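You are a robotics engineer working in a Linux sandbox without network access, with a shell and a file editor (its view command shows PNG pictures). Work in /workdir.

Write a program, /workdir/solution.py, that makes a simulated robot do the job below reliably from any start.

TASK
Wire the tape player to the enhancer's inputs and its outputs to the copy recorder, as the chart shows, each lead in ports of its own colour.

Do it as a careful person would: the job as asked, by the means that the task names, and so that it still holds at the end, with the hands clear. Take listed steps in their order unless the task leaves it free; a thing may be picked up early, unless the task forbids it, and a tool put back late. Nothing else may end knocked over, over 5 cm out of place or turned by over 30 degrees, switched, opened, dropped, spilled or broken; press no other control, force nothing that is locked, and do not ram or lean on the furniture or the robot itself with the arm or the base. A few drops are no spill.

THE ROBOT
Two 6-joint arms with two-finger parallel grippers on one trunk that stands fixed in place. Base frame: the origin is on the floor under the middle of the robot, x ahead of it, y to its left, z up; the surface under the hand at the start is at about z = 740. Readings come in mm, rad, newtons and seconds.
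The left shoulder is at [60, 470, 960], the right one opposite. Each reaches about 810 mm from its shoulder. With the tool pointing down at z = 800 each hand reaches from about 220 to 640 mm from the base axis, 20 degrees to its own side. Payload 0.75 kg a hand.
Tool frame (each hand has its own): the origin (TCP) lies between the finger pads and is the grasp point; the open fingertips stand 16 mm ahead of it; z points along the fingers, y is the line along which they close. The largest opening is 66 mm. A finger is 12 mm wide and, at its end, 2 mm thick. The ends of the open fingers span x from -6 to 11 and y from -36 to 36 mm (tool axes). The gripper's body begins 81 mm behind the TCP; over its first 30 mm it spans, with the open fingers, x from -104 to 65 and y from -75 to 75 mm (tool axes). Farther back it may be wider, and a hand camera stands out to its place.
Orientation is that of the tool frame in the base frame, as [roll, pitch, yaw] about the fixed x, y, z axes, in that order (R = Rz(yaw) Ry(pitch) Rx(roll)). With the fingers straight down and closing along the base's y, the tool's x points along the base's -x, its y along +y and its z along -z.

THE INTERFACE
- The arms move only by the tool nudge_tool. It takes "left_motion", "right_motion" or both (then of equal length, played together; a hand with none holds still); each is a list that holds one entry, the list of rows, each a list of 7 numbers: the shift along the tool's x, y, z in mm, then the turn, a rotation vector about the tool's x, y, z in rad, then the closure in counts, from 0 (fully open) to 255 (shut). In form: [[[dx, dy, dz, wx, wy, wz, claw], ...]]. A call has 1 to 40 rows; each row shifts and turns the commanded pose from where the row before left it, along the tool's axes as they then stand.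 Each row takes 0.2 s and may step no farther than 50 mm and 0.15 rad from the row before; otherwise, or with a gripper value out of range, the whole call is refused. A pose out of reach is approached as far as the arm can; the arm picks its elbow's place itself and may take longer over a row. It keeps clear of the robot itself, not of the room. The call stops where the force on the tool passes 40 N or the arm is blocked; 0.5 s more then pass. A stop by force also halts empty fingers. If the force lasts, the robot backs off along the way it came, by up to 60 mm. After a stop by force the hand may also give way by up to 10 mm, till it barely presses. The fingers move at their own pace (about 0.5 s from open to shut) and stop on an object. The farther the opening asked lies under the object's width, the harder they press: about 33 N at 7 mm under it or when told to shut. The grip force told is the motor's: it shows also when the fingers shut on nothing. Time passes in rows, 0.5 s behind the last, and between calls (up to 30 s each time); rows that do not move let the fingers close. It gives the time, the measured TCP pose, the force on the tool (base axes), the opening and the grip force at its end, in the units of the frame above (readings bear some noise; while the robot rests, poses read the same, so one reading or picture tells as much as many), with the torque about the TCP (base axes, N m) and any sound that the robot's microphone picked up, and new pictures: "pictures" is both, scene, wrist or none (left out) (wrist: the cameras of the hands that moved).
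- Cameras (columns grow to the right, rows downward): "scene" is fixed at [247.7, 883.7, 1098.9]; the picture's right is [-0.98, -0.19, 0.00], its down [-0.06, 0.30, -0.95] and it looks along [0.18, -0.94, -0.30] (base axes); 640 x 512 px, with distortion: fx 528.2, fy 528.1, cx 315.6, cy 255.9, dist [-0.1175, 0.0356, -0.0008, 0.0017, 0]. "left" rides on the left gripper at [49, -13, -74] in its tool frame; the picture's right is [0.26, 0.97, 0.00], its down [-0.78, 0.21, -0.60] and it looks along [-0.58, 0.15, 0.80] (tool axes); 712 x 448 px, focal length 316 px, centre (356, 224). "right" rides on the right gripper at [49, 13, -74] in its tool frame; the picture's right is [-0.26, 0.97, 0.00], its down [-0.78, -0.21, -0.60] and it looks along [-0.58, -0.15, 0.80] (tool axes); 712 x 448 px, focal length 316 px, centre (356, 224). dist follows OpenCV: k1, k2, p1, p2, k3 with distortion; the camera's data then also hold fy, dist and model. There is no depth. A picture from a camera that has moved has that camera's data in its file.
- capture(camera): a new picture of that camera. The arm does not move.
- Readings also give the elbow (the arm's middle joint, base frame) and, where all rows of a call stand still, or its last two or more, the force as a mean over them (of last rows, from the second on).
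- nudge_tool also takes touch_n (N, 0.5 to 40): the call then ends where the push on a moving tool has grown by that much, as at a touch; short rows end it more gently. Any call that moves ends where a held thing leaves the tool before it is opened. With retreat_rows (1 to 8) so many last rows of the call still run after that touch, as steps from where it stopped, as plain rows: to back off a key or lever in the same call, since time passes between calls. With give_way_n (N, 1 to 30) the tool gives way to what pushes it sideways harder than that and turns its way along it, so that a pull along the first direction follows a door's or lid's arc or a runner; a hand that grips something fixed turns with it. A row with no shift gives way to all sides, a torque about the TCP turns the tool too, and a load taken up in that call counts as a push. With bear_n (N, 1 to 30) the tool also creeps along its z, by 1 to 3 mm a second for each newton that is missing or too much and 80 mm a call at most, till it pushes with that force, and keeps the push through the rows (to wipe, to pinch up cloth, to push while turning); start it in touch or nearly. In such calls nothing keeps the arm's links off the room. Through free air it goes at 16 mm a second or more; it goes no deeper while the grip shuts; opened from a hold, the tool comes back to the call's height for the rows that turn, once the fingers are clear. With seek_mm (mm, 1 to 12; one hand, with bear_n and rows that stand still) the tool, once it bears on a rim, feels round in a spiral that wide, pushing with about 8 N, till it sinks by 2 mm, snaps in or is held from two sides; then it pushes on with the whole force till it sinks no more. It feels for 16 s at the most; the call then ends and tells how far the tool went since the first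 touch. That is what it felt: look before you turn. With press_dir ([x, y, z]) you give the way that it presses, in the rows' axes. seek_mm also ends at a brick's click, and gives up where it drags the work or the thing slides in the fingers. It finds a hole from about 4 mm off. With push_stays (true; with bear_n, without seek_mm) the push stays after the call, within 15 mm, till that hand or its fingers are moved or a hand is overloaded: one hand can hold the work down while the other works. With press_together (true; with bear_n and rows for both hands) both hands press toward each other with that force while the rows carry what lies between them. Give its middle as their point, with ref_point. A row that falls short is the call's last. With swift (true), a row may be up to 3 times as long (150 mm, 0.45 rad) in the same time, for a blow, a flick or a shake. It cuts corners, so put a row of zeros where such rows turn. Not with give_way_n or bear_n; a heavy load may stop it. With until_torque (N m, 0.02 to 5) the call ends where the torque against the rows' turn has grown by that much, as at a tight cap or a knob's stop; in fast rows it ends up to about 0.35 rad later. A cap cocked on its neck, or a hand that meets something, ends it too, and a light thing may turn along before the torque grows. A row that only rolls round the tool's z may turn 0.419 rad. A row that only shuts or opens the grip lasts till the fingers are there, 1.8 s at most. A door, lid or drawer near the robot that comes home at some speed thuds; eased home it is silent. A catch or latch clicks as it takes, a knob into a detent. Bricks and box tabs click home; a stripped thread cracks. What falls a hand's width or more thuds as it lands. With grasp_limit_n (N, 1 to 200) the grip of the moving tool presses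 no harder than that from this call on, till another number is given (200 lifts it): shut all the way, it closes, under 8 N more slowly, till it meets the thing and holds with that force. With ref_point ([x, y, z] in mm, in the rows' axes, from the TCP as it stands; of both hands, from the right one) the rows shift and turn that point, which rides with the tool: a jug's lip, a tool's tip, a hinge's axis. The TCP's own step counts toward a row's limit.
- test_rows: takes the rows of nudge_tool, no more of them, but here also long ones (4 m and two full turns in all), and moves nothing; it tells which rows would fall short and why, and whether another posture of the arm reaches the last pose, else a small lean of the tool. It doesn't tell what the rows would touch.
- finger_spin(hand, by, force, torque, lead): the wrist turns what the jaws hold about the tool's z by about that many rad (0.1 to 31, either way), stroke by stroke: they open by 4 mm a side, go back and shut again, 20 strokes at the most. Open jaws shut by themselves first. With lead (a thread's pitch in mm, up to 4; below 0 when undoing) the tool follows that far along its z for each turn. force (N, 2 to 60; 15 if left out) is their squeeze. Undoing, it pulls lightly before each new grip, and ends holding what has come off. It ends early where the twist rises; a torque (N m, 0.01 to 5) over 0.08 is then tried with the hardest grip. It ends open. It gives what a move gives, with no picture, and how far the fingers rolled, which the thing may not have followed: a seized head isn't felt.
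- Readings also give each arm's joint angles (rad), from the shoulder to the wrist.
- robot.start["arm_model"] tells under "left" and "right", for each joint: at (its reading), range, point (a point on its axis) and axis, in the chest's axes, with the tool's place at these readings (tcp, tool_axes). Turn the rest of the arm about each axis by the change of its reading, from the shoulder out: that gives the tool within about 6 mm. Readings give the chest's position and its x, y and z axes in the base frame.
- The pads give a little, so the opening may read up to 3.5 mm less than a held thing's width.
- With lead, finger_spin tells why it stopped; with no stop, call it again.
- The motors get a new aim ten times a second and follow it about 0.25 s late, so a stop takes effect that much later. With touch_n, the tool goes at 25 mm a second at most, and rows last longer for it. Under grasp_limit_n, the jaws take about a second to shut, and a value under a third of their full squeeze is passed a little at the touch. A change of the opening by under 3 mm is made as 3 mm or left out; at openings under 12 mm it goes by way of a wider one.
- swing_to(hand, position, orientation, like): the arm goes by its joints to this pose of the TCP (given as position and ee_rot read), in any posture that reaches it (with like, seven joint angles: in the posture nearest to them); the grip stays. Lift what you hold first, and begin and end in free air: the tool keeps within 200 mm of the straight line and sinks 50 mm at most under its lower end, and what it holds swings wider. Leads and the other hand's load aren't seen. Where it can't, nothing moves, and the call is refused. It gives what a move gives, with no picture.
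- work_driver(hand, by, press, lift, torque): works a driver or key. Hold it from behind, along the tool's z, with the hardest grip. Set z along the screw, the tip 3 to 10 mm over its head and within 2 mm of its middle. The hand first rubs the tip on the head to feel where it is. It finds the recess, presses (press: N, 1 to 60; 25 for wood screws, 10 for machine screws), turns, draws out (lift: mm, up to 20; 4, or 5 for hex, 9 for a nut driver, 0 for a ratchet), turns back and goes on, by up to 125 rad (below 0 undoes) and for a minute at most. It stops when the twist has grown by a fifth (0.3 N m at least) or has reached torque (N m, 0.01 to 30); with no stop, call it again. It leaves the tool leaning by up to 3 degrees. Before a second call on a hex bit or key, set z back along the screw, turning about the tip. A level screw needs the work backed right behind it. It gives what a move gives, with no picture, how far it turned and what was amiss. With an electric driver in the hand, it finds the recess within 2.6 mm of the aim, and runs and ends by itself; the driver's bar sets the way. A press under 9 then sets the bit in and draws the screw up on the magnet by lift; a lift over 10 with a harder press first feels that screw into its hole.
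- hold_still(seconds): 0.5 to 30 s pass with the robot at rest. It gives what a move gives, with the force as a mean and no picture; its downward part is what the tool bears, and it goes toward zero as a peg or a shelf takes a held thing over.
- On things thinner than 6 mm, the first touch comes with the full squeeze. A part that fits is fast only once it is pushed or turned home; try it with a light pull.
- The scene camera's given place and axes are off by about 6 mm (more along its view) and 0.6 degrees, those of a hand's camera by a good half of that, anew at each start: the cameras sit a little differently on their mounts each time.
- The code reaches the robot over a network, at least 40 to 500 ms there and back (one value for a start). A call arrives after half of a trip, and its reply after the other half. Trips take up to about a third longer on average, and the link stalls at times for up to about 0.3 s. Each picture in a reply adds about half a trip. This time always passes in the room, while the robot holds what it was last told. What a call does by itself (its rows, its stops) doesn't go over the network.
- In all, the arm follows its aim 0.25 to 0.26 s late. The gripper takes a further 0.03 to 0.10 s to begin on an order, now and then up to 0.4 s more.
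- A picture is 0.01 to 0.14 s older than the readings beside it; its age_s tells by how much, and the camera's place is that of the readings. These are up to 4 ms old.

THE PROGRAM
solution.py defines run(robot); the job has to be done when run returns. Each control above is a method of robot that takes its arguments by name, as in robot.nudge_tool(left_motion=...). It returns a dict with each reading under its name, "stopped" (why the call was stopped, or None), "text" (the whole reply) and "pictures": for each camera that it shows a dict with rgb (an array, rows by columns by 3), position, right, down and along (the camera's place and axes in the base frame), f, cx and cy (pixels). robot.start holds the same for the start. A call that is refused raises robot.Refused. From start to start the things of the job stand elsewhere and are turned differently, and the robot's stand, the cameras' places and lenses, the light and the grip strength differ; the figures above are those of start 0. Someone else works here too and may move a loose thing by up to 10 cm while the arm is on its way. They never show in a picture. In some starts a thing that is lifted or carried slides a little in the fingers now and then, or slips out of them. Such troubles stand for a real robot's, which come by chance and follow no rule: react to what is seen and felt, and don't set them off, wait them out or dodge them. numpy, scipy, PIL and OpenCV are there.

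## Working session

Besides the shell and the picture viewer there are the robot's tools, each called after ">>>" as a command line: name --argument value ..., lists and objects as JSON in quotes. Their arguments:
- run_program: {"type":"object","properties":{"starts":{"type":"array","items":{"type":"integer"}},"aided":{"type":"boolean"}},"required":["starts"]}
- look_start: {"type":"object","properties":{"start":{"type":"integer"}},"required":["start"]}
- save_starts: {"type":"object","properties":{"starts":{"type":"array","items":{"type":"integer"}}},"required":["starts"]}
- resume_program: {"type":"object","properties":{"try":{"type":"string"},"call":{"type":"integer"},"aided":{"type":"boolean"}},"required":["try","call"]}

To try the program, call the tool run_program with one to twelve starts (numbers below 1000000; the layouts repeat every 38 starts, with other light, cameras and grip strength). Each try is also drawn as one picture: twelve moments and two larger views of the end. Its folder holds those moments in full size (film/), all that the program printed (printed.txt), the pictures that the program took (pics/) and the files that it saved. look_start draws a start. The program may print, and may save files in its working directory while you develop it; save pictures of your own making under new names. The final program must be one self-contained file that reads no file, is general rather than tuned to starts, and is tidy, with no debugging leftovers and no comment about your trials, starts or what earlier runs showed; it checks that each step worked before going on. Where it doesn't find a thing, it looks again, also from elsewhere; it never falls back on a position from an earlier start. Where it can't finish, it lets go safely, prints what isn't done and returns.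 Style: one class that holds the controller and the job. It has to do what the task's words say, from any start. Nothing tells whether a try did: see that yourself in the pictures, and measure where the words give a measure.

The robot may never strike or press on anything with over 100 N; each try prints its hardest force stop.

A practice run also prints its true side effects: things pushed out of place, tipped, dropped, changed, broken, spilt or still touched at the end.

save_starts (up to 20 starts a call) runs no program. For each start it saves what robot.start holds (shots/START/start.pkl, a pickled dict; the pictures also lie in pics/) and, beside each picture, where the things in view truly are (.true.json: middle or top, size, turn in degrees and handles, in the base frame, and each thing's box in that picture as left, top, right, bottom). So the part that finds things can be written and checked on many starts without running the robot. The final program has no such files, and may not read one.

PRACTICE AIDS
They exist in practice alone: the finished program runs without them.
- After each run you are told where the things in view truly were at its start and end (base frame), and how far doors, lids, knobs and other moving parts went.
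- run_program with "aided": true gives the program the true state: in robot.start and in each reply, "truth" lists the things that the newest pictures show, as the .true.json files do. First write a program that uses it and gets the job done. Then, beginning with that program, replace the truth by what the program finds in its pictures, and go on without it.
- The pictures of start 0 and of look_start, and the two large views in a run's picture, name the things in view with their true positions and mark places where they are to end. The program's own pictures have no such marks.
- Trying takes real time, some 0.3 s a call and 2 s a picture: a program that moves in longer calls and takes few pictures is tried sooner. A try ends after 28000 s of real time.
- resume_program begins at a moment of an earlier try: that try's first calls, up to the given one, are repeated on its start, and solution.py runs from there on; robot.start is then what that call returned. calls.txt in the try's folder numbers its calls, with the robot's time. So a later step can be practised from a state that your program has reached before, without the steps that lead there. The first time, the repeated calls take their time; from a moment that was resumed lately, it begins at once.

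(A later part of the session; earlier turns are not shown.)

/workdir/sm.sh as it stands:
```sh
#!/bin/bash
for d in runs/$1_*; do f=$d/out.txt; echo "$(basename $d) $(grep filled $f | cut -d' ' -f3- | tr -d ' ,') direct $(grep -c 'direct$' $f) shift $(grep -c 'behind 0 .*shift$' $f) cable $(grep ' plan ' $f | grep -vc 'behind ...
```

>>> run_program --starts '[77,78,88,49,52,53,55,56,57,58,59,60]'

```text
start 77: the program ran to its end; ended at 1361 s after 804 calls; force stops 0; side effects: none; picture: runs/026_start77/film.png
truly, at the start (base frame, mm): red lead middle [335.0, 204.0, 744.0]; red plug middle [324.0, 377.0, 746.0], turned 169.0 degrees; red plug middle [334.0, 29.0, 746.0], turned 134.0 degrees; yellow lead middle [406.0, 146.0, 743.0]; yellow plug middle [379.0, 315.0, 747.0], turned -171.0 degrees; yellow plug middle [421.0, -30.0, 746.0], turned 176.0 degrees; white lead middle [474.0, 170.0, 742.0]; white plug middle [459.0, 343.0, 746.0], turned 161.0 degrees; white plug middle [472.0, -5.0, 746.0], turned 173.0 degrees; white lead middle [347.0, -313.0, 742.0]; white plug middle [335.0, -138.0, 746.0], turned 13.0 degrees; white plug middle [346.0, -486.0, 746.0], turned 14.0 degrees; red lead middle [400.0, -315.0, 742.0]; red plug middle [376.0, -142.0, 746.0], turned 18.0 degrees; red plug middle [412.0, -489.0, 746.0], turned 18.0 degrees; yellow lead middle [487.0, -335.0, 742.0]
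truly, at the end (base frame, mm): red lead middle [502.0, 50.0, 805.0]; red plug middle [579.0, -73.0, 801.0], turned 5.0 degrees; yellow lead middle [502.0, 79.0, 791.0]; yellow plug middle [572.0, -28.0, 801.0], turned 7.0 degrees; white lead middle [530.0, 101.0, 813.0]; white plug middle [526.0, 204.0, 790.0], turned 94.0 degrees; white plug middle [565.0, 16.0, 801.0], turned 173.0 degrees; white lead middle [537.0, -326.0, 811.0]; white plug middle [602.0, -221.0, 801.0], turned 14.0 degrees; white plug middle [529.0, -439.0, 790.0], turned 89.0 degrees; red lead middle [534.0, -264.0, 808.0]; red plug middle [595.0, -177.0, 801.0], turned -10.0 degrees; red plug middle [531.0, -350.0, 790.0], turned 89.0 degrees; yellow lead middle [530.0, -261.0, 807.0]; yellow plug middle [588.0, -132.0, 801.0], turned -4.0 degrees; yellow plug middle [530.0, -394.0, 790.0], turned 89.0 degrees

start 78: the program ran to its end; ended at 1890 s after 998 calls; force stops 1, the hardest at 40 N; side effects: none; picture: runs/026_start78/film.png
truly, at the start (base frame, mm): red lead middle [286.0, 350.0, 742.0]; red plug middle [276.0, 523.0, 746.0], turned 168.0 degrees; red plug middle [282.0, 175.0, 746.0], turned 169.0 degrees; yellow lead middle [408.0, 286.0, 744.0]; yellow plug middle [357.0, 451.0, 746.0], turned -167.0 degrees; yellow plug middle [443.0, 114.0, 746.0], turned 178.0 degrees; white lead middle [470.0, 356.0, 743.0]; white plug middle [464.0, 528.0, 746.0], turned 158.0 degrees; white plug middle [459.0, 180.0, 746.0], turned 172.0 degrees; white lead middle [302.0, -145.0, 742.0]; white plug middle [286.0, 29.0, 746.0], turned 15.0 degrees; white plug middle [303.0, -319.0, 746.0], turned 15.0 degrees; red lead middle [342.0, -89.0, 745.0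]; red plug middle [239.0, 74.0, 746.0], turned 27.0 degrees; red plug middle [351.0, -256.0, 746.0], turned 21.0 degrees; yellow lead middle [372.0, -95.0, 742.0]
truly, at the end (base frame, mm): red lead middle [487.0, 201.0, 814.0]; red plug middle [478.0, 313.0, 790.0], turned 94.0 degrees; red plug middle [544.0, 95.0, 801.0], turned 159.0 degrees; yellow lead middle [473.0, 280.0, 798.0]; yellow plug middle [476.0, 403.0, 790.0], turned 91.0 degrees; yellow plug middle [542.0, 140.0, 801.0], turned 154.0 degrees; white lead middle [470.0, 312.0, 802.0]; white plug middle [477.0, 358.0, 790.0], turned 92.0 degrees; white plug middle [541.0, 185.0, 801.0], turned -180.0 degrees; white lead middle [482.0, -170.0, 808.0]; white plug middle [548.0, -55.0, 801.0], turned -81.0 degrees; white plug middle [470.0, -274.0, 790.0], turned 87.0 degrees; red lead middle [499.0, -75.0, 794.0]; red plug middle [546.0, -10.0, 801.0], turned 6.0 degrees; red plug middle [476.0, -185.0, 790.0], turned 87.0 degrees; yellow lead middle [478.0, -94.0, 814.0]

start 88: the program ran to its end; ended at 1420 s after 797 calls; force stops 0; side effects: none; picture: runs/026_start88/film.png
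truly, at the start (base frame, mm): red lead middle [315.0, 158.0, 742.0]; red plug middle [321.0, 332.0, 746.0], turned 163.0 degrees; red plug middle [295.0, -15.0, 746.0], turned 164.0 degrees; yellow lead middle [420.0, 182.0, 742.0]; yellow plug middle [403.0, 354.0, 746.0], turned 167.0 degrees; yellow plug middle [422.0, 6.0, 746.0], turned 172.0 degrees; white lead middle [529.0, 176.0, 742.0]; white plug middle [524.0, 349.0, 746.0], turned 161.0 degrees; white plug middle [517.0, 1.0, 746.0], turned 171.0 degrees; white lead middle [353.0, -218.0, 742.0]; white plug middle [379.0, -46.0, 746.0], turned 1.0 degrees; white plug middle [314.0, -387.0, 746.0], turned 1.0 degrees; red lead middle [430.0, -295.0, 742.0]; red plug middle [418.0, -121.0, 746.0], turned 14.0 degrees; red plug middle [428.0, -469.0, 746.0], turned 14.0 degrees; yellow lead middle [506.0, -312.0, 742.0]
truly, at the end (base frame, mm): red lead middle [510.0, 36.0, 798.0]; red plug middle [537.0, 165.0, 790.0], turned 90.0 degrees; red plug middle [582.0, -45.0, 801.0], turned 172.0 degrees; yellow lead middle [526.0, 125.0, 803.0]; yellow plug middle [537.0, 255.0, 790.0], turned 89.0 degrees; yellow plug middle [577.0, 0.0, 801.0], turned 144.0 degrees; white lead middle [533.0, 119.0, 803.0]; white plug middle [537.0, 210.0, 790.0], turned 89.0 degrees; white plug middle [572.0, 45.0, 801.0], turned -161.0 degrees; white lead middle [531.0, -300.0, 802.0]; white plug middle [599.0, -194.0, 801.0], turned -15.0 degrees; white plug middle [528.0, -420.0, 790.0], turned 88.0 degrees; red lead middle [533.0, -245.0, 806.0]; red plug middle [594.0, -149.0, 801.0], turned -6.0 degrees; red plug middle [533.0, -331.0, 790.0], turned 88.0 degrees; yellow lead middle [520.0, -250.0, 809.0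]

start 49: the program ran to its end; ended at 2310 s after 1041 calls; force stops 0; side effects: none; picture: runs/026_start49/film.png
truly, at the start (base frame, mm): red lead middle [297.0, 277.0, 742.0]; red plug middle [306.0, 450.0, 746.0], turned 162.0 degrees; red plug middle [274.0, 103.0, 746.0], turned 163.0 degrees; yellow lead middle [394.0, 300.0, 742.0]; yellow plug middle [408.0, 472.0, 746.0], turned 157.0 degrees; yellow plug middle [364.0, 127.0, 746.0], turned 162.0 degrees; white lead middle [458.0, 250.0, 742.0]; white plug middle [480.0, 421.0, 746.0], turned 152.0 degrees; white plug middle [418.0, 79.0, 746.0], turned 161.0 degrees; white lead middle [341.0, -133.0, 742.0]; white plug middle [321.0, 41.0, 746.0], turned 16.0 degrees; white plug middle [347.0, -306.0, 746.0], turned 16.0 degrees; red lead middle [389.0, -156.0, 742.0]; red plug middle [370.0, 18.0, 746.0], turned 16.0 degrees; red plug middle [393.0, -329.0, 746.0], turned 16.0 degrees; yellow lead middle [481.0, -170.0, 742.0]
truly, at the end (base frame, mm): red lead middle [526.0, 206.0, 818.0]; red plug middle [529.0, 313.0, 790.0], turned 93.0 degrees; red plug middle [582.0, 96.0, 801.0], turned -117.0 degrees; yellow lead middle [521.0, 269.0, 803.0]; yellow plug middle [523.0, 402.0, 790.0], turned 93.0 degrees; yellow plug middle [580.0, 141.0, 801.0], turned -169.0 degrees; white lead middle [535.0, 260.0, 815.0]; white plug middle [526.0, 358.0, 790.0], turned 93.0 degrees; white lead middle [531.0, -162.0, 803.0]; white plug middle [590.0, -54.0, 801.0], turned 9.0 degrees; white plug middle [534.0, -277.0, 790.0], turned 93.0 degrees; red lead middle [532.0, -103.0, 810.0]; red plug middle [588.0, -9.0, 801.0], turned 16.0 degrees; red plug middle [531.0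, -188.0, 790.0], turned 95.0 degrees; yellow lead middle [436.0, -124.0, 755.0]; yellow plug middle [410.0, 64.0, 746.0], turned -6.0 degrees

start 52: the program ran to its end; ended at 2145 s after 1190 calls; force stops 0; side effects: none; picture: runs/026_start52/film.png
truly, at the start (base frame, mm): red lead middle [341.0, 193.0, 742.0]; red plug middle [354.0, 365.0, 746.0], turned 158.0 degrees; red plug middle [318.0, 21.0, 747.0], turned -95.0 degrees; yellow lead middle [349.0, 47.0, 742.0]; yellow plug middle [392.0, 214.0, 746.0], turned 147.0 degrees; yellow plug middle [291.0, -119.0, 746.0], turned 153.0 degrees; white lead middle [469.0, 114.0, 742.0]; white plug middle [491.0, 286.0, 746.0], turned 152.0 degrees; white plug middle [431.0, -57.0, 746.0], turned 162.0 degrees; white lead middle [347.0, -323.0, 742.0]; white plug middle [350.0, -148.0, 746.0], turned 8.0 degrees; white plug middle [330.0, -495.0, 746.0], turned 9.0 degrees; red lead middle [426.0, -304.0, 742.0]; red plug middle [391.0, -139.0, 746.0], turned 45.0 degrees; red plug middle [509.0, -466.0, 746.0], turned 35.0 degrees; yellow lead middle [494.0, -227.0, 742.0]
truly, at the end (base frame, mm): red lead middle [468.0, 54.0, 767.0]; red plug middle [520.0, 163.0, 790.0], turned 91.0 degrees; red plug middle [460.0, -77.0, 747.0], turned 18.0 degrees; yellow lead middle [514.0, 111.0, 799.0]; yellow plug middle [515.0, 252.0, 790.0], turned 94.0 degrees; yellow plug middle [588.0, -8.0, 801.0], turned 159.0 degrees; white lead middle [507.0, 86.0, 785.0]; white plug middle [518.0, 208.0, 790.0], turned 92.0 degrees; white plug middle [594.0, 36.0, 801.0], turned 156.0 degrees; white lead middle [523.0, -313.0, 803.0]; white plug middle [563.0, -202.0, 801.0],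 turned 10.0 degrees; white plug middle [534.0, -429.0, 790.0], turned 92.0 degrees; red lead middle [519.0, -255.0, 805.0]; red plug middle [569.0, -157.0, 801.0], turned -1.0 degrees; red plug middle [531.0, -339.0, 790.0], turned 92.0 degrees; yellow lead middle [517.0, -248.0, 805.0]

start 53: the program ran to its end; ended at 1042 s after 617 calls; force stops 0; side effects: none; picture: runs/026_start53/film.png
truly, at the start (base frame, mm): red lead middle [259.0, 89.0, 742.0]; red plug middle [255.0, 262.0, 746.0], turned 166.0 degrees; red plug middle [250.0, -86.0, 746.0], turned 168.0 degrees; yellow lead middle [410.0, 154.0, 744.0]; yellow plug middle [342.0, 312.0, 746.0], turned -171.0 degrees; yellow plug middle [455.0, -16.0, 746.0], turned 32.0 degrees; white lead middle [370.0, 110.0, 743.0]; white plug middle [390.0, 281.0, 747.0], turned 176.0 degrees; white plug middle [331.0, -61.0, 746.0], turned 163.0 degrees; white lead middle [311.0, -343.0, 742.0]; white plug middle [308.0, -173.0, 746.0], turned 8.0 degrees; white plug middle [312.0, -514.0, 746.0], turned 16.0 degrees; red lead middle [364.0, -337.0, 742.0]; red plug middle [368.0, -151.0, 746.0], turned 38.0 degrees; red plug middle [367.0, -519.0, 746.0], turned 21.0 degrees; yellow lead middle [423.0, -275.0, 744.0]
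truly, at the end (base frame, mm): red lead middle [473.0, 55.0, 816.0]; red plug middle [468.0, 170.0, 790.0], turned -82.0 degrees; red plug middle [532.0, -60.0, 801.0], turned 171.0 degrees; yellow lead middle [471.0, 121.0, 803.0]; yellow plug middle [476.0, 260.0, 790.0], turned 85.0 degrees; yellow plug middle [533.0, -15.0, 801.0], turned -177.0 degrees; white lead middle [481.0, 118.0, 807.0]; white plug middle [472.0, 215.0, 790.0], turned 84.0 degrees; white plug middle [533.0, 30.0, 801.0], turned 176.0 degrees; white lead middle [477.0, -321.0, 802.0]; white plug middle [531.0, -210.0, 801.0], turned -3.0 degrees; white plug middle [487.0, -435.0, 790.0], turned 90.0 degrees; red lead middle [484.0, -260.0, 810.0]; red plug middle [532.0, -165.0, 801.0], turned -6.0 degrees; red plug middle [487.0, -345.0, 790.0], turned 90.0 degrees; yellow lead middle [481.0, -253.0, 808.0]

start 55: the program ran to its end; ended at 1358 s after 697 calls; force stops 0; side effects: none; picture: runs/026_start55/film.png
truly, at the start (base frame, mm): red lead middle [239.0, 69.0, 742.0]; red plug middle [241.0, 240.0, 746.0], turned 160.0 degrees; red plug middle [222.0, -105.0, 746.0], turned 165.0 degrees; yellow lead middle [324.0, 152.0, 742.0]; yellow plug middle [361.0, 313.0, 746.0], turned 147.0 degrees; yellow plug middle [278.0, -8.0, 746.0], turned 155.0 degrees; white lead middle [437.0, 56.0, 742.0]; white plug middle [402.0, 225.0, 746.0], turned 170.0 degrees; white plug middle [456.0, -118.0, 746.0], turned -180.0 degrees; white lead middle [284.0, -290.0, 742.0]; white plug middle [292.0, -116.0, 746.0], turned 7.0 degrees; white plug middle [262.0, -462.0, 746.0], turned 7.0 degrees; red lead middle [339.0, -264.0, 742.0]; red plug middle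 [355.0, -92.0, 746.0], turned 9.0 degrees; red plug middle [320.0, -438.0, 746.0], turned 8.0 degrees; yellow lead middle [428.0, -353.0, 742.0]
truly, at the end (base frame, mm): red lead middle [469.0, 51.0, 812.0]; red plug middle [458.0, 163.0, 790.0], turned 88.0 degrees; red plug middle [533.0, -60.0, 801.0], turned 163.0 degrees; yellow lead middle [467.0, 118.0, 804.0]; yellow plug middle [461.0, 253.0, 790.0], turned 88.0 degrees; yellow plug middle [533.0, -15.0, 801.0], turned 179.0 degrees; white lead middle [471.0, 113.0, 809.0]; white plug middle [459.0, 208.0, 790.0], turned 88.0 degrees; white plug middle [533.0, 30.0, 801.0], turned 179.0 degrees; white lead middle [481.0, -323.0, 799.0]; white plug middle [533.0, -210.0, 801.0], turned -16.0 degrees; white plug middle [487.0, -435.0, 790.0], turned 90.0 degrees; red lead middle [483.0, -256.0, 813.0]; red plug middle [533.0, -165.0, 801.0], turned -7.0 degrees; red plug middle [487.0, -345.0, 790.0], turned 91.0 degrees; yellow lead middle [480.0, -254.0, 813.0]

start 56: the program ran to its end; ended at 1243 s after 633 calls; force stops 0; side effects: none; picture: runs/026_start56/film.png
truly, at the start (base frame, mm): red lead middle [320.0, 254.0, 748.0]; red plug middle [338.0, 431.0, 746.0], turned 175.0 degrees; red plug middle [319.0, 83.0, 747.0], turned -167.0 degrees; yellow lead middle [347.0, 176.0, 742.0]; yellow plug middle [332.0, 349.0, 746.0], turned 160.0 degrees; yellow plug middle [347.0, 1.0, 746.0], turned 171.0 degrees; white lead middle [466.0, 251.0, 742.0]; white plug middle [499.0, 421.0, 746.0], turned 148.0 degrees; white plug middle [415.0, 83.0, 746.0], turned 157.0 degrees; white lead middle [302.0, -303.0, 742.0]; white plug middle [287.0, -129.0, 746.0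], turned 14.0 degrees; white plug middle [302.0, -476.0, 746.0], turned 15.0 degrees; red lead middle [256.0, -164.0, 742.0]; red plug middle [258.0, 11.0, 746.0], turned 10.0 degrees; red plug middle [241.0, -336.0, 746.0], turned 9.0 degrees; yellow lead middle [399.0, -245.0, 742.0]
truly, at the end (base frame, mm): red lead middle [461.0, 98.0, 811.0]; red plug middle [478.0, 211.0, 790.0], turned 87.0 degrees; red plug middle [508.0, -13.0, 801.0], turned -171.0 degrees; yellow lead middle [463.0, 169.0, 809.0]; yellow plug middle [482.0, 301.0, 790.0], turned 87.0 degrees; yellow plug middle [507.0, 32.0, 801.0], turned 173.0 degrees; white lead middle [482.0, 178.0, 788.0]; white plug middle [480.0, 256.0, 790.0], turned 88.0 degrees; white plug middle [506.0, 77.0, 801.0], turned -173.0 degrees; white lead middle [459.0, -262.0, 806.0]; white plug middle [512.0, -163.0, 801.0], turned -16.0 degrees; white plug middle [470.0, -377.0, 790.0], turned 85.0 degrees; red lead middle [472.0, -199.0, 812.0]; red plug middle [511.0, -118.0, 801.0], turned 6.0 degrees; red plug middle [479.0, -287.0, 790.0], turned 85.0 degrees; yellow lead middle [464.0, -206.0, 807.0]

start 57: the program ran to its end; ended at 1090 s after 623 calls; force stops 0; side effects: none; picture: runs/026_start57/film.png
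truly, at the start (base frame, mm): red lead middle [317.0, 133.0, 743.0]; red plug middle [377.0, 295.0, 746.0], turned 156.0 degrees; red plug middle [289.0, -34.0, 746.0], turned 179.0 degrees; yellow lead middle [344.0, 133.0, 743.0]; yellow plug middle [287.0, 295.0, 746.0], turned 178.0 degrees; yellow plug middle [376.0, -41.0, 746.0], turned 177.0 degrees; white lead middle [485.0, 107.0, 742.0]; white plug middle [457.0, 278.0, 746.0], turned 168.0 degrees; white plug middle [496.0, -68.0, 746.0], turned 178.0 degrees; white lead middle [339.0, -349.0, 742.0]; white plug middle [344.0, -176.0, 746.0], turned 2.0 degrees; white plug middle [325.0, -521.0, 746.0], turned 2.0 degrees; red lead middle [424.0, -304.0, 745.0]; red plug middle [377.0, -135.0, 746.0], turned 23.0 degrees; red plug middle [398.0, -473.0, 746.0], turned -8.0 degrees; yellow lead middle [437.0, -281.0, 743.0]
truly, at the end (base frame, mm): red lead middle [495.0, 33.0, 801.0]; red plug middle [516.0, 167.0, 790.0], turned 89.0 degrees; red plug middle [566.0, -56.0, 801.0], turned -178.0 degrees; yellow lead middle [513.0, 122.0, 802.0]; yellow plug middle [518.0, 257.0, 790.0], turned 88.0 degrees; yellow plug middle [567.0, -11.0, 801.0], turned 166.0 degrees; white lead middle [523.0, 116.0, 806.0]; white plug middle [517.0, 212.0, 790.0], turned 88.0 degrees; white plug middle [568.0, 34.0, 801.0], turned -179.0 degrees; white lead middle [514.0, -315.0, 799.0]; white plug middle [563.0, -206.0, 801.0], turned -9.0 degrees; white plug middle [532.0, -428.0, 790.0], turned 88.0 degrees; red lead middle [527.0, -256.0, 806.0]; red plug middle [564.0, -161.0, 801.0], turned -6.0 degrees; red plug middle [534.0, -338.0, 790.0], turned 89.0 degrees; yellow lead middle [522.0, -247.0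, 807.0]

start 58: the program ran to its end; ended at 1759 s after 793 calls; force stops 0; side effects: none; picture: runs/026_start58/film.png
truly, at the start (base frame, mm): red lead middle [351.0, 209.0, 742.0]; red plug middle [312.0, 378.0, 746.0], turned 177.0 degrees; red plug middle [375.0, 36.0, 746.0], turned 179.0 degrees; yellow lead middle [484.0, 34.0, 743.0]; yellow plug middle [431.0, 201.0, 746.0], turned -163.0 degrees; yellow plug middle [523.0, -138.0, 746.0], turned -175.0 degrees; white lead middle [460.0, 144.0, 742.0]; white plug middle [455.0, 316.0, 746.0], turned 161.0 degrees; white plug middle [449.0, -31.0, 746.0], turned 174.0 degrees; white lead middle [363.0, -249.0, 743.0]; white plug middle [371.0, -77.0, 746.0], turned 171.0 degrees; white plug middle [345.0, -421.0, 746.0], turned 8.0 degrees; red lead middle [313.0, -215.0, 743.0]; red plug middle [310.0, -41.0, 746.0], turned 8.0 degrees; red plug middle [294.0, -387.0, 746.0], turned 166.0 degrees; yellow lead middle [439.0, -307.0, 742.0]
truly, at the end (base frame, mm): red lead middle [532.0, 32.0, 799.0]; red plug middle [522.0, 163.0, 790.0], turned 90.0 degrees; red plug middle [592.0, -50.0, 801.0], turned -7.0 degrees; yellow lead middle [519.0, 135.0, 807.0]; yellow plug middle [521.0, 254.0, 790.0], turned 91.0 degrees; yellow plug middle [590.0, -5.0, 801.0], turned -38.0 degrees; white lead middle [522.0, 116.0, 801.0]; white plug middle [522.0, 209.0, 790.0], turned 88.0 degrees; white plug middle [588.0, 40.0, 801.0], turned 173.0 degrees; white lead middle [532.0, -306.0, 820.0]; white plug middle [598.0, -200.0, 801.0], turned -3.0 degrees; white plug middle [522.0, -420.0, 790.0], turned 89.0 degrees; red lead middle [387.0, -238.0, 755.0]; red plug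 middle [301.0, -77.0, 747.0], turned 30.0 degrees; red plug middle [523.0, -331.0, 790.0], turned 90.0 degrees; yellow lead middle [529.0, -241.0, 811.0]

start 59: the program ran to its end; ended at 990 s after 529 calls; force stops 0; side effects: none; picture: runs/026_start59/film.png
truly, at the start (base frame, mm): red lead middle [275.0, 231.0, 742.0]; red plug middle [307.0, 401.0, 746.0], turned 154.0 degrees; red plug middle [228.0, 62.0, 746.0], turned 155.0 degrees; yellow lead middle [353.0, 212.0, 744.0]; yellow plug middle [343.0, 385.0, 746.0], turned 5.0 degrees; yellow plug middle [350.0, 37.0, 746.0], turned 170.0 degrees; white lead middle [402.0, 266.0, 742.0]; white plug middle [380.0, 438.0, 746.0], turned 162.0 degrees; white plug middle [406.0, 91.0, 746.0], turned 177.0 degrees; white lead middle [291.0, -255.0, 744.0]; white plug middle [276.0, -79.0, 746.0], turned 2.0 degrees; white plug middle [287.0, -428.0, 746.0], turned 10.0 degrees; red lead middle [326.0, -204.0, 743.0]; red plug middle [318.0, -30.0, 746.0], turned 14.0 degrees; red plug middle [323.0, -378.0, 747.0], turned -2.0 degrees; yellow lead middle [418.0, -240.0, 742.0]
truly, at the end (base frame, mm): red lead middle [471.0, 153.0, 812.0]; red plug middle [487.0, 265.0, 790.0], turned 89.0 degrees; red plug middle [508.0, 44.0, 801.0], turned -176.0 degrees; yellow lead middle [473.0, 219.0, 808.0]; yellow plug middle [487.0, 355.0, 790.0], turned 90.0 degrees; yellow plug middle [514.0, 89.0, 801.0], turned 177.0 degrees; white lead middle [490.0, 215.0, 810.0]; white plug middle [487.0, 310.0, 790.0], turned 89.0 degrees; white plug middle [521.0, 133.0, 801.0], turned 176.0 degrees; white lead middle [453.0, -216.0, 804.0]; white plug middle [488.0, -105.0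, 801.0], turned 8.0 degrees; white plug middle [487.0, -335.0, 790.0], turned 90.0 degrees; red lead middle [463.0, -152.0, 809.0]; red plug middle [494.0, -60.0, 801.0], turned -6.0 degrees; red plug middle [487.0, -245.0, 790.0], turned 90.0 degrees; yellow lead middle [462.0, -156.0, 810.0]

start 60: the program ran to its end; ended at 2006 s after 1060 calls; force stops 0; side effects: none; picture: runs/026_start60/film.png
truly, at the start (base frame, mm): red lead middle [382.0, 215.0, 743.0]; red plug middle [423.0, 386.0, 746.0], turned 152.0 degrees; red plug middle [335.0, 46.0, 746.0], turned 166.0 degrees; yellow lead middle [345.0, 100.0, 743.0]; yellow plug middle [381.0, 266.0, 746.0], turned 164.0 degrees; yellow plug middle [296.0, -67.0, 746.0], turned 159.0 degrees; white lead middle [497.0, 159.0, 742.0]; white plug middle [464.0, 329.0, 746.0], turned 170.0 degrees; white plug middle [513.0, -15.0, 746.0], turned 180.0 degrees; white lead middle [342.0, -257.0, 742.0]; white plug middle [343.0, -82.0, 746.0], turned 9.0 degrees; white plug middle [328.0, -429.0, 746.0], turned 10.0 degrees; red lead middle [424.0, -252.0, 742.0]; red plug middle [421.0, -77.0, 746.0], turned 11.0 degrees; red plug middle [414.0, -425.0, 746.0], turned 11.0 degrees; yellow lead middle [508.0, -306.0, 742.0]
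truly, at the end (base frame, mm): red lead middle [474.0, 99.0, 785.0]; red plug middle [519.0, 165.0, 790.0], turned 91.0 degrees; red plug middle [537.0, 18.0, 755.0], turned -83.0 degrees; yellow lead middle [514.0, 118.0, 802.0]; yellow plug middle [517.0, 255.0, 790.0], turned 91.0 degrees; yellow plug middle [589.0, -11.0, 801.0], turned 167.0 degrees; white lead middle [532.0, 116.0, 807.0]; white plug middle [518.0, 210.0, 790.0], turned 91.0 degrees; white plug middle [589.0, 34.0, 801.0], turned 176.0 degrees; white lead middle [532.0, -315.0, 802.0]; white plug middle [589.0, -206.0, 801.0], turned -6.0 degrees; white plug middle [530.0, -429.0, 790.0], turned 89.0 degrees; red lead middle [534.0, -252.0, 811.0]; red plug middle [589.0, -161.0, 801.0], turned -8.0 degrees; red plug middle [530.0, -339.0, 790.0], turned 90.0 degrees; yellow lead middle [530.0, -249.0, 811.0]
```

```bash
cd /workdir; ./sm.sh 026; grep -H relocate runs/026*/out.txt | cut -c1-150 | head -20
```

```text
026_start49 [111111011111] direct 13 shift 21 cable 1 pushes 16 snaps 11 noplan 0 0 
026_start52 [111110111111] direct 13 shift 22 cable 2 pushes 22 snaps 11 noplan 0 0 
026_start53 [111111111111] direct 12 shift 3 cable 0 pushes 17 snaps 12 noplan 0 0 
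026_start55 [111111111111] direct 12 shift 4 cable 1 pushes 12 snaps 12 noplan 0 0 
026_start56 [111111111111] direct 12 shift 4 cable 0 pushes 18 snaps 12 noplan 0 0 
026_start57 [111111111111] direct 12 shift 4 cable 1 pushes 14 snaps 12 noplan 0 0 
026_start58 [111111101111] direct 13 shift 6 cable 6 pushes 12 snaps 11 noplan 2 0 
026_start59 [111111111111] direct 12 shift 1 cable 0 pushes 14 snaps 12 noplan 0 0 
026_start60 [111110111111] direct 11 shift 9 cable 16 pushes 14 snaps 11 noplan 1 0 
026_start77 [111111111111] direct 12 shift 8 cable 0 pushes 23 snaps 12 noplan 0 0 
026_start78 [111111111111] direct 14 shift 8 cable 3 pushes 26 snaps 12 noplan 0 0 654 ! ['stopped in row 1 (right hand): the force on the tool passe 
026_start88 [111111111111] direct 13 shift 8 cable 0 pushes 20 snaps 12 noplan 0 0 
runs/026_start49/out.txt:1040   relocate [[ 0.   0.3 -0.1]]
runs/026_start52/out.txt:1009   relocate [[-3.9 -2.   0.1]
runs/026_start52/out.txt:1119   relocate [[-0.2  0.  -0.1]]
runs/026_start52/out.txt:1189   relocate [[ 0.5  0.8 -0.1]]
runs/026_start60/out.txt:861   relocate [[-0.8 -1.3  0.2]]
runs/026_start60/out.txt:1059   relocate [[ 0.2 -0.7  0.2]]
runs/026_start78/out.txt:660   relocate [[-2.8  3.1  0.1]
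runs/026_start78/out.txt:842   relocate [[-4.4 -2.1  0.1]
runs/026_start88/out.txt:360   relocate [[-29.6   8.2  -0.1]
```

```bash
cd /workdir && cat > p.sh <<'EOF'
#!/bin/bash
# run from to pattern
grep -v "settle" runs/$1/out.txt | awk -v a=$2 -v b=$3 '$1>=a && $1<=b' | grep -E "${4:-.}" | sed -E 's/array//g; s/ 746\.5//g; s/ +/ /g; s/(\.[0-9]{2})[0-9]+/\1/g' | cut -c1-${5:-170}
EOF
chmod +x p.sh; ./p.sh 026_start49 0 1100 "plan|spot" | tail -48; ./p.sh 026_start49 700 800
```

```text
376 spot 16.36 [ 456.9 -381.4 ] -90 2
390 plan right red deck [ 391.4 -329.7 ] behind 0 34 0 direct
423 plan right white deck [ 345.8 -307.3 ] behind 0 34 0 direct
458 plan right yellow deck [ 457.3 -378.7 ] behind 0 40 0 direct
490 plan right white enh [329.5 -16.6] behind 0 42 0 direct
523 plan right red enh [359.9 26.8] behind 0 42 0 direct
539 plan left red enh [495.1 372.2] behind 0 20 -14 shift
567 plan right yellow enh [431.6 -1.4] behind 58 0 0 shift
580 spot 16.45 [411.9 53.6] 30 132
592 plan right red enh [367.1 45.3] behind 0 42 0 direct
626 plan right yellow enh [413.8 48. ] behind 0 20 0 shift
636 spot 16.44 [396.9 53.6] 30 73
648 plan right yellow enh [392.9 48. ] behind 0 20 0 shift
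657 spot 16.45 [411.9 53.6] 30 69
669 plan right yellow enh [409.1 48.4] behind 0 20 0 shift
678 spot 16.46 [426.9 53.6] 30 59
690 plan right yellow enh [427.2 49.3] behind 0 20 0 shift
701 spot 16.47 [441.9 53.6] 30 41
713 plan right yellow enh [443.1 48.3] behind 0 20 0 shift
722 spot 16.45 [411.9 53.6] 30 42
734 plan right yellow enh [412.5 46.8] behind 0 20 0 shift
744 spot 16.46 [426.9 53.6] 30 54
756 plan right yellow enh [426. 50.9] behind 0 20 0 shift
768 spot 16.47 [441.9 53.6] 30 43
780 plan right yellow enh [440.2 50.7] behind 0 20 0 shift
789 spot 16.44 [411.9 68.6] 30 45
801 plan right yellow enh [406.8 61. ] behind 0 20 0 shift
811 spot 16.44 [411.9 68.6] 30 45
823 plan right yellow enh [408.6 60.9] behind 0 20 0 shift
833 spot 16.43 [396.9 68.6] 30 39
845 plan right yellow enh [395.3 47.9] behind 0 20 0 shift
855 spot 16.45 [411.9 53.6] 30 63
867 plan right yellow enh [408.8 49.6] behind 0 20 0 shift
876 spot 16.46 [426.9 53.6] 30 51
888 plan right yellow enh [427.5 50.8] behind 0 20 0 shift
897 spot 16.47 [441.9 53.6] 30 33
909 plan right yellow enh [441.8 45.4] behind 0 20 0 shift
918 spot 16.47 [441.9 53.6] 30 26
930 plan right yellow enh [441.9 49.3] behind 0 20 0 shift
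939 spot 16.44 [411.9 68.6] 30 43
951 plan right yellow enh [411.7 61. ] behind 0 20 0 shift
960 spot 16.43 [396.9 68.6] 30 38
972 plan right yellow enh [397.5 60.3] behind 0 20 0 shift
983 spot 16.44 [411.9 68.6] 30 47
995 plan right yellow enh [409.5 61.3] behind 0 20 0 shift
1004 spot 16.43 [396.9 68.6] 30 42
1016 plan right yellow enh [397.7 60.2] behind 0 20 0 shift
1026 spot 16.44 [411.9 68.6] 30 40
700 shut [ 2. -2.7 -0. ] [-5.9, -6.4, 5.3] width 12.1
701 spot 16.47 [441.9 53.6] 30 41
707 check 177 1 [(1, 0), (1, 0), (0, 1)]
713 plugs 180 y(443,48,71;80,179;0.00)
713 plan right yellow enh [443.1 48.3] behind 0 20 0 shift
715 near 181 [(([-0.1, -2.2, 0. ]), 1, 1.29, 0.0)]
720 down [-1.6 -2.2 0.9] [-9.3, -12.0, 11.8] [-1.1 -1.6 1.2] [-4.6, -5.5, 8.9]
721 shut [ 3. -3.5 0.4] [-5.6, -6.9, 5.5] width 12.1
722 spot 16.45 [411.9 53.6] 30 42
728 check 182 1 [(1, 0), (1, 0), (0, 1)]
734 plugs 185 y(412,46,79;80,183;0.00)
734 plan right yellow enh [412.5 46.8] behind 0 20 0 shift
736 near 186 [(([-0.8, -0.4, 0. ]), 0, 1.29, 0.0)]
742 down [-0.6 -1.2 1. ] [-7.4, -9.9, 9.6] [-0.9 -1. 1.1] [-6.6, -9.0, 5.7]
743 shut [ 0.4 -1.4 0.6] [-4.5, -6.6, 3.5] width 11.7
744 spot 16.46 [426.9 53.6] 30 54
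750 check 187 1 [(1, 0), (1, 0), (0, 1)]
756 plugs 190 y(425,50,76;80,179;0.00)
756 plan right yellow enh [426. 50.9] behind 0 20 0 shift
758 near 191 [(([-3.6, -2.1, 0. ]), 0, 1.28, 0.0)]
766 down [-0.5 -1.2 -0.5] [-3.6, -3.7, 7.8] [ 0.6 -1.9 -0.5] [-2.3, -3.2, 5.6]
767 shut [ 1.8 -2.3 0.2] [-5.1, -6.0, 4.7] width 11.7
768 spot 16.47 [441.9 53.6] 30 43
774 check 192 1 [(1, 0), (1, 0), (0, 1)]
780 plugs 195 y(440,50,71;80,178;0.00)
780 plan right yellow enh [440.2 50.7] behind 0 20 0 shift
782 near 196 [(([-1.9, -1.9, 0. ]), 1, 1.28, 0.0)]
787 down [ 0.1 -1. 0.1] [-2.6, -3.6, 7.2] [ 0.1 -1. 0.1] [-4.3, -4.0, 6.3]
788 shut [ 3. -2. 0.9] [-2.7, -3.6, 3.4] width 12.1
789 spot 16.44 [411.9 68.6] 30 45
795 check 197 1 [(1, 0), (1, 0), (0, 1)]
```

```bash
cd /workdir && ./p.sh 026_start49 515 625 . 260
```

```text
517 check 123 1 [(1, 0), (0, 1), (0, 1)]
523 plugs 126 r(359,26,135;81,155;0.00) y(434,-1,97;79,215;0.14)
523 plan right red enh [359.9 26.8] behind 0 42 0 direct
525 near 127 [(([-1.6, 0.3, 0. ]), 3, 1.3, 0.0)]
527 check 128 1 [(1, 0), (0, 1), (0, 1)]
533 plugs 131 r(359,28,135;81,154;0.00) y(433,0,97;79,215;0.14)
535 plugs 132 r(359,28,135;81,154;0.00) y(433,0,97;79,215;0.14)
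537 plugs 133 r(359,28,135;75,154;0.00) y(433,0,97;81,215;0.14)
539 plugs 134 r(359,28,135;75,154;0.00) y(433,0,97;81,215;0.14) r(495,372,91;11,-199;0.00) r(507,339,328;16,-394;0.00)
539 plan left red enh [495.1 372.2] behind 0 20 -14 shift
542 near 135 []
545 check 136 1 [(1, 0), (0, 1), (0, 1)]
551 plugs 139 r(358,28,135;81,154;0.00) y(433,0,97;80,215;0.14)
553 plugs 140 r(358,28,135;81,154;0.00) y(433,0,97;80,215;0.14)
555 plugs 141 r(358,28,135;75,154;0.00) y(433,0,97;81,215;0.14)
557 plugs 142 r(358,28,135;75,154;0.00) y(433,0,97;81,215;0.14) w(520,460,345;24,-270;0.00)
559 plugs 143 r(358,28,135;72,148;0.00) y(433,0,97;81,215;0.14) w(520,460,345;17,-269;0.00)
561 plugs 144 r(358,28,135;72,148;0.00) y(433,0,97;81,215;0.14) w(520,460,345;17,-269;0.00)
563 plugs 145 r(359,26,137;72,149;0.00) y(433,-1,96;81,216;0.15) w(520,460,345;17,-269;0.00)
565 plugs 146 r(359,26,137;72,149;0.00) y(433,-1,96;80,216;0.15) w(520,460,345;17,-269;0.00) r(495,373,89;11,-202;0.00)
567 plugs 147 r(359,26,137;72,147;0.00) y(431,-1,99;81,215;0.14) w(520,460,345;17,-269;0.00) r(531,382,87;44,-284;0.10) r(495,373,89;11,-202;0.00)
567 plan right yellow enh [431.6 -1.4] behind 58 0 0 shift
569 near cable 148 0 0.97
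571 near cable 149 -2 0.96
578 down [ 1.6 -1.7 0.2] [-5.1, -5.4, 6.7] [ 2. -1.3 0.8] [-1.3, 1.2, 5.9]
579 shut [ 2.4 -0.8 0.8] [-0.2, 0.5, 4.7] width 2.7
580 spot 16.45 [411.9 53.6] 30 132
586 check 150 1 [(1, 0), (0, 1), (0, 1)]
592 plugs 153 r(367,45,124;81,149;0.00) y(416,48,97;81,177;0.00)
592 plan right red enh [367.1 45.3] behind 0 42 0 direct
594 near 154 [(([-3.3, -0.8, 0. ]), 4, 1.29, 0.0)]
600 down [1.2 0.4 0.2] [-7.9, -9.7, 8.5] [ 1. 0.5 -0.5] [-1.3, -2.1, 0.8]
601 shut [ 1. 0.5 -0.5] [-3.7, -5.0, 1.3] width 11.7
604 inspect 155 [ 2.7 -0.3 15.3] [-0. 42.7] 0.9 11.7
604 seating (7.76, -10)
606 inspect 156 [ 3.1 0.3 14.3] [ 1.5 41.3] 0.9 11.7
606 hole [-0.5 0. -0. ]
615 push [([-0.8, -0.7, 0.3]), 0.9, 4.3, 8.1, 10.1, 14.7] [-0.1 0.3 14.7] 13 [3.4, 4.8, 14.5] ['heard: snap']
620 check 157 1 [(1, 0), (1, 0), (0, 1)]
```

```bash
cd /workdir && ./p.sh 026_start52 0 1200 "plan|spot|reloc" | tail -62 | cut -c1-100
```

```text
98 plan left red deck [356.1 363.2] behind 0 40 0 direct
141 plan left yellow deck [392.3 212.4] behind 0 40 0 direct
176 plan left white deck [429.8 334.6] behind 0 34 0 direct
214 plan left white enh [430.5 -16.1] behind 0 32 0 direct
268 plan left yellow enh [356.6 -34.6] behind 0 37 7 direct
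298 plan left yellow enh [357.5 -34.4] behind 0 32 7 direct
332 plan left red enh [514.8 -20.5] behind 0 10 28 shift
341 spot 16.51 [430.2 -23.7] -30 242
353 plan left red enh [432.7 -18.8] behind 0 20 0 shift
363 spot 16.39 [385.2 -68.7] -60 93
375 plan left red enh [427.5 -25.7] behind 0 20 0 shift
385 spot 16.39 [385.2 -68.7] -60 66
397 plan left red enh [435.6 -29.7] behind 0 20 0 shift
406 spot 16.39 [385.2 -68.7] -60 56
418 plan left red enh [439.7 -35.9] behind 0 20 0 shift
427 spot 16.39 [400.2 -83.7] -60 44
439 plan left red enh [435.6 -42.7] behind 0 20 0 shift
448 spot 16.39 [400.2 -83.7] -60 33
460 plan left red enh [422.4 -48.7] behind 0 20 0 shift
471 spot 16.39 [385.2 -68.7] -60 26
483 plan left red enh [431.6 -40.8] behind 0 20 0 shift
493 spot 16.39 [400.2 -83.7] -60 40
505 plan left red enh [426.3 -52.3] behind 0 20 0 shift
514 spot 16.39 [385.2 -68.7] -60 23
526 plan left red enh [439.9 -43.4] behind 0 20 0 shift
535 spot 16.39 [400.2 -83.7] -60 33
547 plan left red enh [440.2 -50.7] behind 0 30 0 shift
557 spot 16.39 [400.2 -83.7] -60 31
569 plan left red enh [529.7 53.9] behind 58 0 10 shift
580 spot 16.48 [400.2 -23.7] -30 206
592 plan left red enh [493.7 -85.4] behind 0 40 0 shift
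601 spot 16.41 [ 445.2 -113.7 ] -60 6
613 plan right red enh [473.2 -77.6] behind 0 10 0 shift
625 spot 16.41 [ 445.2 -113.7 ] -60 12
638 plan right red enh [471.2 -79.4] behind 0 10 0 shift
649 spot 16.41 [ 445.2 -113.7 ] -60 10
662 plan right red enh [470.8 -81.2] behind 0 10 0 shift
672 spot 16.41 [ 445.2 -113.7 ] -60 10
685 plan right red enh [472.1 -79. ] behind 0 10 0 shift
696 spot 16.41 [ 445.2 -113.7 ] -60 11
708 plan right yellow deck [ 463.5 -398.7 ] behind 0 10 7 shift
717 spot 15.87 [ 408.1 -441.8 ] -90 1
729 plan right yellow enh [506.2 -74.3] behind 0 20 0 shift
738 spot 15.94 [423.1 -81.8] 90 1
750 plan right red deck [ 502.7 -467.9 ] behind 48 0 0 shift
762 spot 15.97 [ 453.1 -531.8 ] -90 2
774 plan right white deck [ 323.5 -494.1 ] behind 0 40 0 direct
808 plan right red deck [ 455.3 -527.4 ] behind 0 40 0 direct
840 plan right yellow deck [ 410.3 -434.5 ] behind 0 40 0 direct
873 plan right white enh [ 349.3 -157.6 ] behind 0 37 0 direct
907 plan right red enh [ 394.2 -166.1 ] behind 0 42 0 direct
999 spot 15.88 [ 363.1 -171.8 ] 90 1
1009 relocate [[-3.9 -2. 0.1]
1015 plan right red enh [ 360.5 -176.1 ] behind 0 37 0 direct
1060 plan right yellow enh [420. -93.4] behind 0 42 0 direct
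1119 relocate [[-0.2 0. -0.1]]
1128 plan right red enh [469.9 -83.5] behind 0 10 0 shift
1139 spot 16.41 [430.2 -98.7] -60 9
1152 plan right red enh [459.6 -79.4] behind 0 10 0 shift
1164 spot 16.41 [430.2 -98.7] -60 14
1177 plan left red enh [458.5 -78.8] behind 0 30 0 shift
1189 relocate [[ 0.5 0.8 -0.1]]
```

```bash
cd /workdir && ./p.sh 026_start58 0 1200 "plan|spot|reloc|near|shut" | tail -42 | cut -c1-130; ./p.sh 026_start58 0 1200 "plugs" | tail -22 | awk 'NR%3==0'
```

```text
333 shut [ 0.9 -0.5 -0.6] [-4.8, 3.9, 2.4] width 11.7
357 plan left red enh [355.8 -66.9] behind 0 30 0 shift
359 near 114 [(([-0.4, -0.1, 0. ]), -3, 1.3, 0.01)]
380 plan right red enh [ 354.6 -215.7 ] behind 0 37 0 direct
383 near 126 []
411 plan right red enh [356.5 -65.6] behind 38 0 0 shift
414 near cable 141 3 0.90
416 near cable 142 3 0.95
422 shut [ 1.8 -2.6 0.4] [0.5, 0.5, 7.6] width 2.2
423 spot 16.31 [342.3 -60.2] -60 71
445 plan right red enh [346.8 -67.7] behind 0 32 7 direct
448 near 152 [(([ 0.3, -0.7, 0. ]), 0, 1.3, 0.0)]
454 shut [ 1. 1.4 -0.6] [-0.6, 1.6, 2.6] width 11.6
495 plan right yellow deck [ 453.9 -476.1 ] behind 0 20 0 shift
497 near 166 [(([ 0.8, -2.2, 0. ]), -3, 1.26, 0.0)]
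503 shut [-0.5 0.1 -0.4] [-2.6, -0.5, 5.6] width 11.6
504 spot 15.96 [ 413.9 -471.5 ] -90 1
520 plan right red deck [ 303. -383.3 ] behind 0 40 0 direct
522 near 173 [(([ 0.8, -2.9, 0. ]), 0, 1.3, 0.0)]
528 shut [ 1.1 0.4 -0.2] [-3.4, -2.3, 5.2] width 11.3
557 plan right white deck [ 354.3 -417.2 ] behind 0 40 0 direct
559 near 182 [(([ 0.9, -2.2, 0. ]), 1, 1.27, 0.0)]
566 shut [ 1.5 -0.5 -0.3] [-1.7, -1.0, 4.3] width 11.4
607 plan right yellow deck [ 411.9 -469.9 ] behind 0 40 0 direct
609 near 196 [(([-0. , -2.9, 0. ]), -2, 1.3, 0.0)]
615 shut [ 2.6 0.3 -0.4] [-5.8, -1.0, 5.0] width 11.4
647 plan right white enh [ 375.3 -132.7 ] behind 0 42 0 direct
649 near 206 [(([-0.6, -1.5, 0. ]), 0, 1.3, 0.0)]
655 shut [ 0.5 -0.4 -0.6] [-3.9, -2.2, 3.2] width 11.7
685 plan right yellow enh [ 485.1 -326.7 ] behind 58 0 0 shift
687 near cable 216 -11 0.16
695 plan right red enh [ 321.6 -102.7 ] behind 0 37 0 direct
697 near 221 []
711 plan right yellow enh [ 485.6 -326.7 ] behind 0 40 0 shift
713 near 229 []
723 plan left red enh [509.3 159.5] behind 0 10 21 shift
726 near 235 []
741 plan right yellow enh [ 422.4 -130.6 ] behind 0 37 0 direct
743 near 243 [(([-0.8, -0.7, 0. ]), 2, 1.29, 0.0)]
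749 shut [ 2.1 1. -0.5] [-1.0, -1.0, 1.6] width 11.7
778 no plan
792 no plan
685 plugs 215 y(421,-130,102;74,208;0.00) y(496,250,307;20,-461;0.00) y(478,285,107;9,-225;0.00) r(529,100,104;6,-39;0.16) y(485,-326,47;16,384;0.06)
707 plugs 226 y(422,-130,102;78,209;0.00) r(322,-101,315;4,-89;0.00) y(496,250,306;20,-458;0.00) y(478,285,106;9,-223;0.00)
721 plugs 233 y(424,-128,101;79,208;0.00)
737 plugs 240 y(422,-130,102;79,208;0.00) r(322,-101,316;4,-88;0.00) y(496,253,303;20,-463;0.00) y(478,287,105;9,-227;0.00)
772 plugs 249 w(483,290,178;50,-193;0.01)
778 plugs 252 y(496,253,306;21,-457;0.00) y(478,288,106;9,-228;0.00) r(528,99,104;7,-38;0.16)
790 plugs 258 y(495,253,306;20,-461;0.00) r(320,-106,311;4,-92;0.00) y(477,288,105;9,-227;0.00)
```

```bash
cd /workdir && ./p.sh 026_start60 0 1200 "plan|spot|reloc" | head -42 | cut -c1-100;  ./p.sh 026_start88 225 440 "plan|spot|reloc|push|shut|seating" | cut -c1-170
```

```text
62 plan left white enh [516. -12.3] behind 0 30 0 shift
91 plan left white enh [516.5 -14.4] behind 0 30 7 shift
100 spot 16.90 [459.6 -15.5] -90 1
112 plan left red deck [420.4 386.6] behind 0 40 0 direct
145 plan left yellow deck [379.7 266.1] behind 0 40 0 direct
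179 plan left white deck [462.7 331.1] behind 0 -20 0 shift
188 spot 16.50 [429.6 374.5] 90 1
202 plan left white deck [429. 369.8] behind 0 34 0 direct
235 plan left white enh [462.2 -9.8] behind 0 32 0 direct
268 plan left yellow enh [299. -24.7] behind 0 37 0 direct
315 plan left red enh [546.6 11.5] behind 58 15 0 shift
327 plan left red enh [522.9 65.7] behind 48 0 0 shift
356 plan left red enh [513. 93.7] behind 68 0 10 shift
372 plan left red enh [514.9 39.7] behind 0 -20 -7 shift
401 plan left red enh [471.2 163. ] behind 0 0 -7 shift
411 plan left red enh [543.5 20.7] behind 78 15 0 shift
421 plan left red enh [544.2 21.1] behind 88 15 0 shift
452 plan left red enh [473.4 163. ] behind 128 15 0 shift
464 plan left red enh [543.4 20.5] behind 0 40 14 shift
493 plan left red enh [472.5 163. ] behind 138 15 0 shift
522 plan left red enh [514.2 94.4] behind 68 0 10 shift
534 plan left red enh [524.8 63.9] behind 38 15 0 shift
565 no plan
574 plan right yellow enh [ 523.5 -128.8 ] behind 0 10 -7 shift
583 spot 16.33 [464.6 -90.9] 90 1
595 plan right yellow deck [ 496.9 -461.6 ] behind 0 10 7 shift
604 spot 15.66 [ 464.6 -525.9 ] -90 1
616 plan right red deck [ 422. -421.7 ] behind 0 40 0 direct
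650 plan right white deck [ 336.4 -426.6 ] behind 0 40 0 direct
687 plan right yellow deck [ 467.7 -522.8 ] behind 0 40 0 direct
720 plan right white enh [ 352. -151.1 ] behind 0 37 0 direct
764 plan right red enh [421.8 -75.3] behind 0 37 0 direct
812 plan right yellow enh [ 473.4 -150.1 ] behind 0 42 0 direct
861 relocate [[-0.8 -1.3 0.2]]
889 plan left red enh [471.9 164. ] behind 148 0 0 shift
903 plan left red enh [523.8 64.3] behind 58 0 0 shift
932 plan left red enh [471.9 163.9] behind 48 -15 -10 shift
961 plan left red enh [540.5 15. ] behind 68 15 0 shift
975 plan left red enh [522.9 65.6] behind 68 0 0 shift
989 plan left red enh [520.8 66.3] behind 78 0 0 shift
1018 plan left red enh [512. 94.6] behind 78 0 10 shift
1047 plan left red enh [512.1 95.1] behind 0 -10 21 shift
230 plan left white enh [486.2 -6.3] behind 0 32 0 direct
240 shut [ 2.2 -0.5 0.1] [-3.3, 2.9, 1.5] width 11.7
243 seating (7.45, 0)
255 push [([-0.7, -0.9, 2.7]), 1.8, 5.0, 8.6, 9.6, 11.4, 14.9] [-1.4 -0.6 14.9] 16 [1.8, -1.5, 14.5] ['heard: snap']
266 plan left yellow enh [423.1 6.3] behind 0 42 -7 direct
274 shut [ 1.5 0.1 -0.3] [-4.6, 3.0, 3.8] width 11.7
277 seating (6.88, 20)
291 push [([-0.2, 1.6, 2.2]), 3.3, 3.6, 7.7, 8.4, 10.6, 11.1, 11.8, 11.7, 14.6] [ 1.7 -0.9 14.6] 25 [8.3, -8.8, 22.5] []
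293 seating (7.28, 20)
305 push [([-1. , -0.4, 1.2]), 1.9, 1.8, 2.4] [-2.3 -0.2 2.4] 7 [2.9, -2.6, 12.4] []
307 seating (6.60, 20)
318 push [([-0.1, 0.1, 0.8]), 0.8, 0.3, 1.1] [-0.9 -0.7 1.1] 7 [0.0, -0.4, 9.3] []
320 seating (6.38, 20)
330 push [([0.2, 0.2, 0.3]), 1.0, 0.7, 1.1] [-1.5 -0. 1.1] 7 [0.1, 0.9, 9.9] []
332 seating (6.09, 20)
340 push [([-1.3, -1.1, 1. ]), 1.7, 0.9, 1.0] [-2.6 -2.6 1. ] 7 [-3.6, 4.0, 10.7] []
342 seating (5.65, 20)
350 push [([-0.9, -0.4, 1.5]), 0.8, 1.0, 1.7] [-2.6 -0.3 1.7] 7 [-3.0, 1.7, 10.2] []
352 spot 15.06 [449.3 18.1] -90 1
360 relocate [[-29.6 8.2 -0.1]
366 plan left yellow enh [447.7 17.9] behind 0 42 0 direct
375 shut [ 1.5 -0.3 0.7] [-0.8, 0.5, 2.4] width 11.7
378 seating (7.68, 10)
396 push [([-1.9, 0.3, 1.2]), 3.7, 5.7, 7.8, 9.3, 10.7, 14.9] [-1.2 0. 14.9] 16 [6.5, -7.3, 14.9] ['heard: snap']
407 plan left red enh [298. -14. ] behind 0 10 0 shift
416 shut [1.6 0.4 0. ] [-1.2, 1.3, 4.2] width 11.4
417 spot 16.39 [314.3 -26.9] -30 46
429 plan left red enh [315.2 -29.9] behind 0 10 0 shift
437 shut [ 1.2 2.5 -0.8] [-0.9, 1.4, 5.2] width 11.7
438 spot 16.42 [344.3 -11.9] -30 44
```

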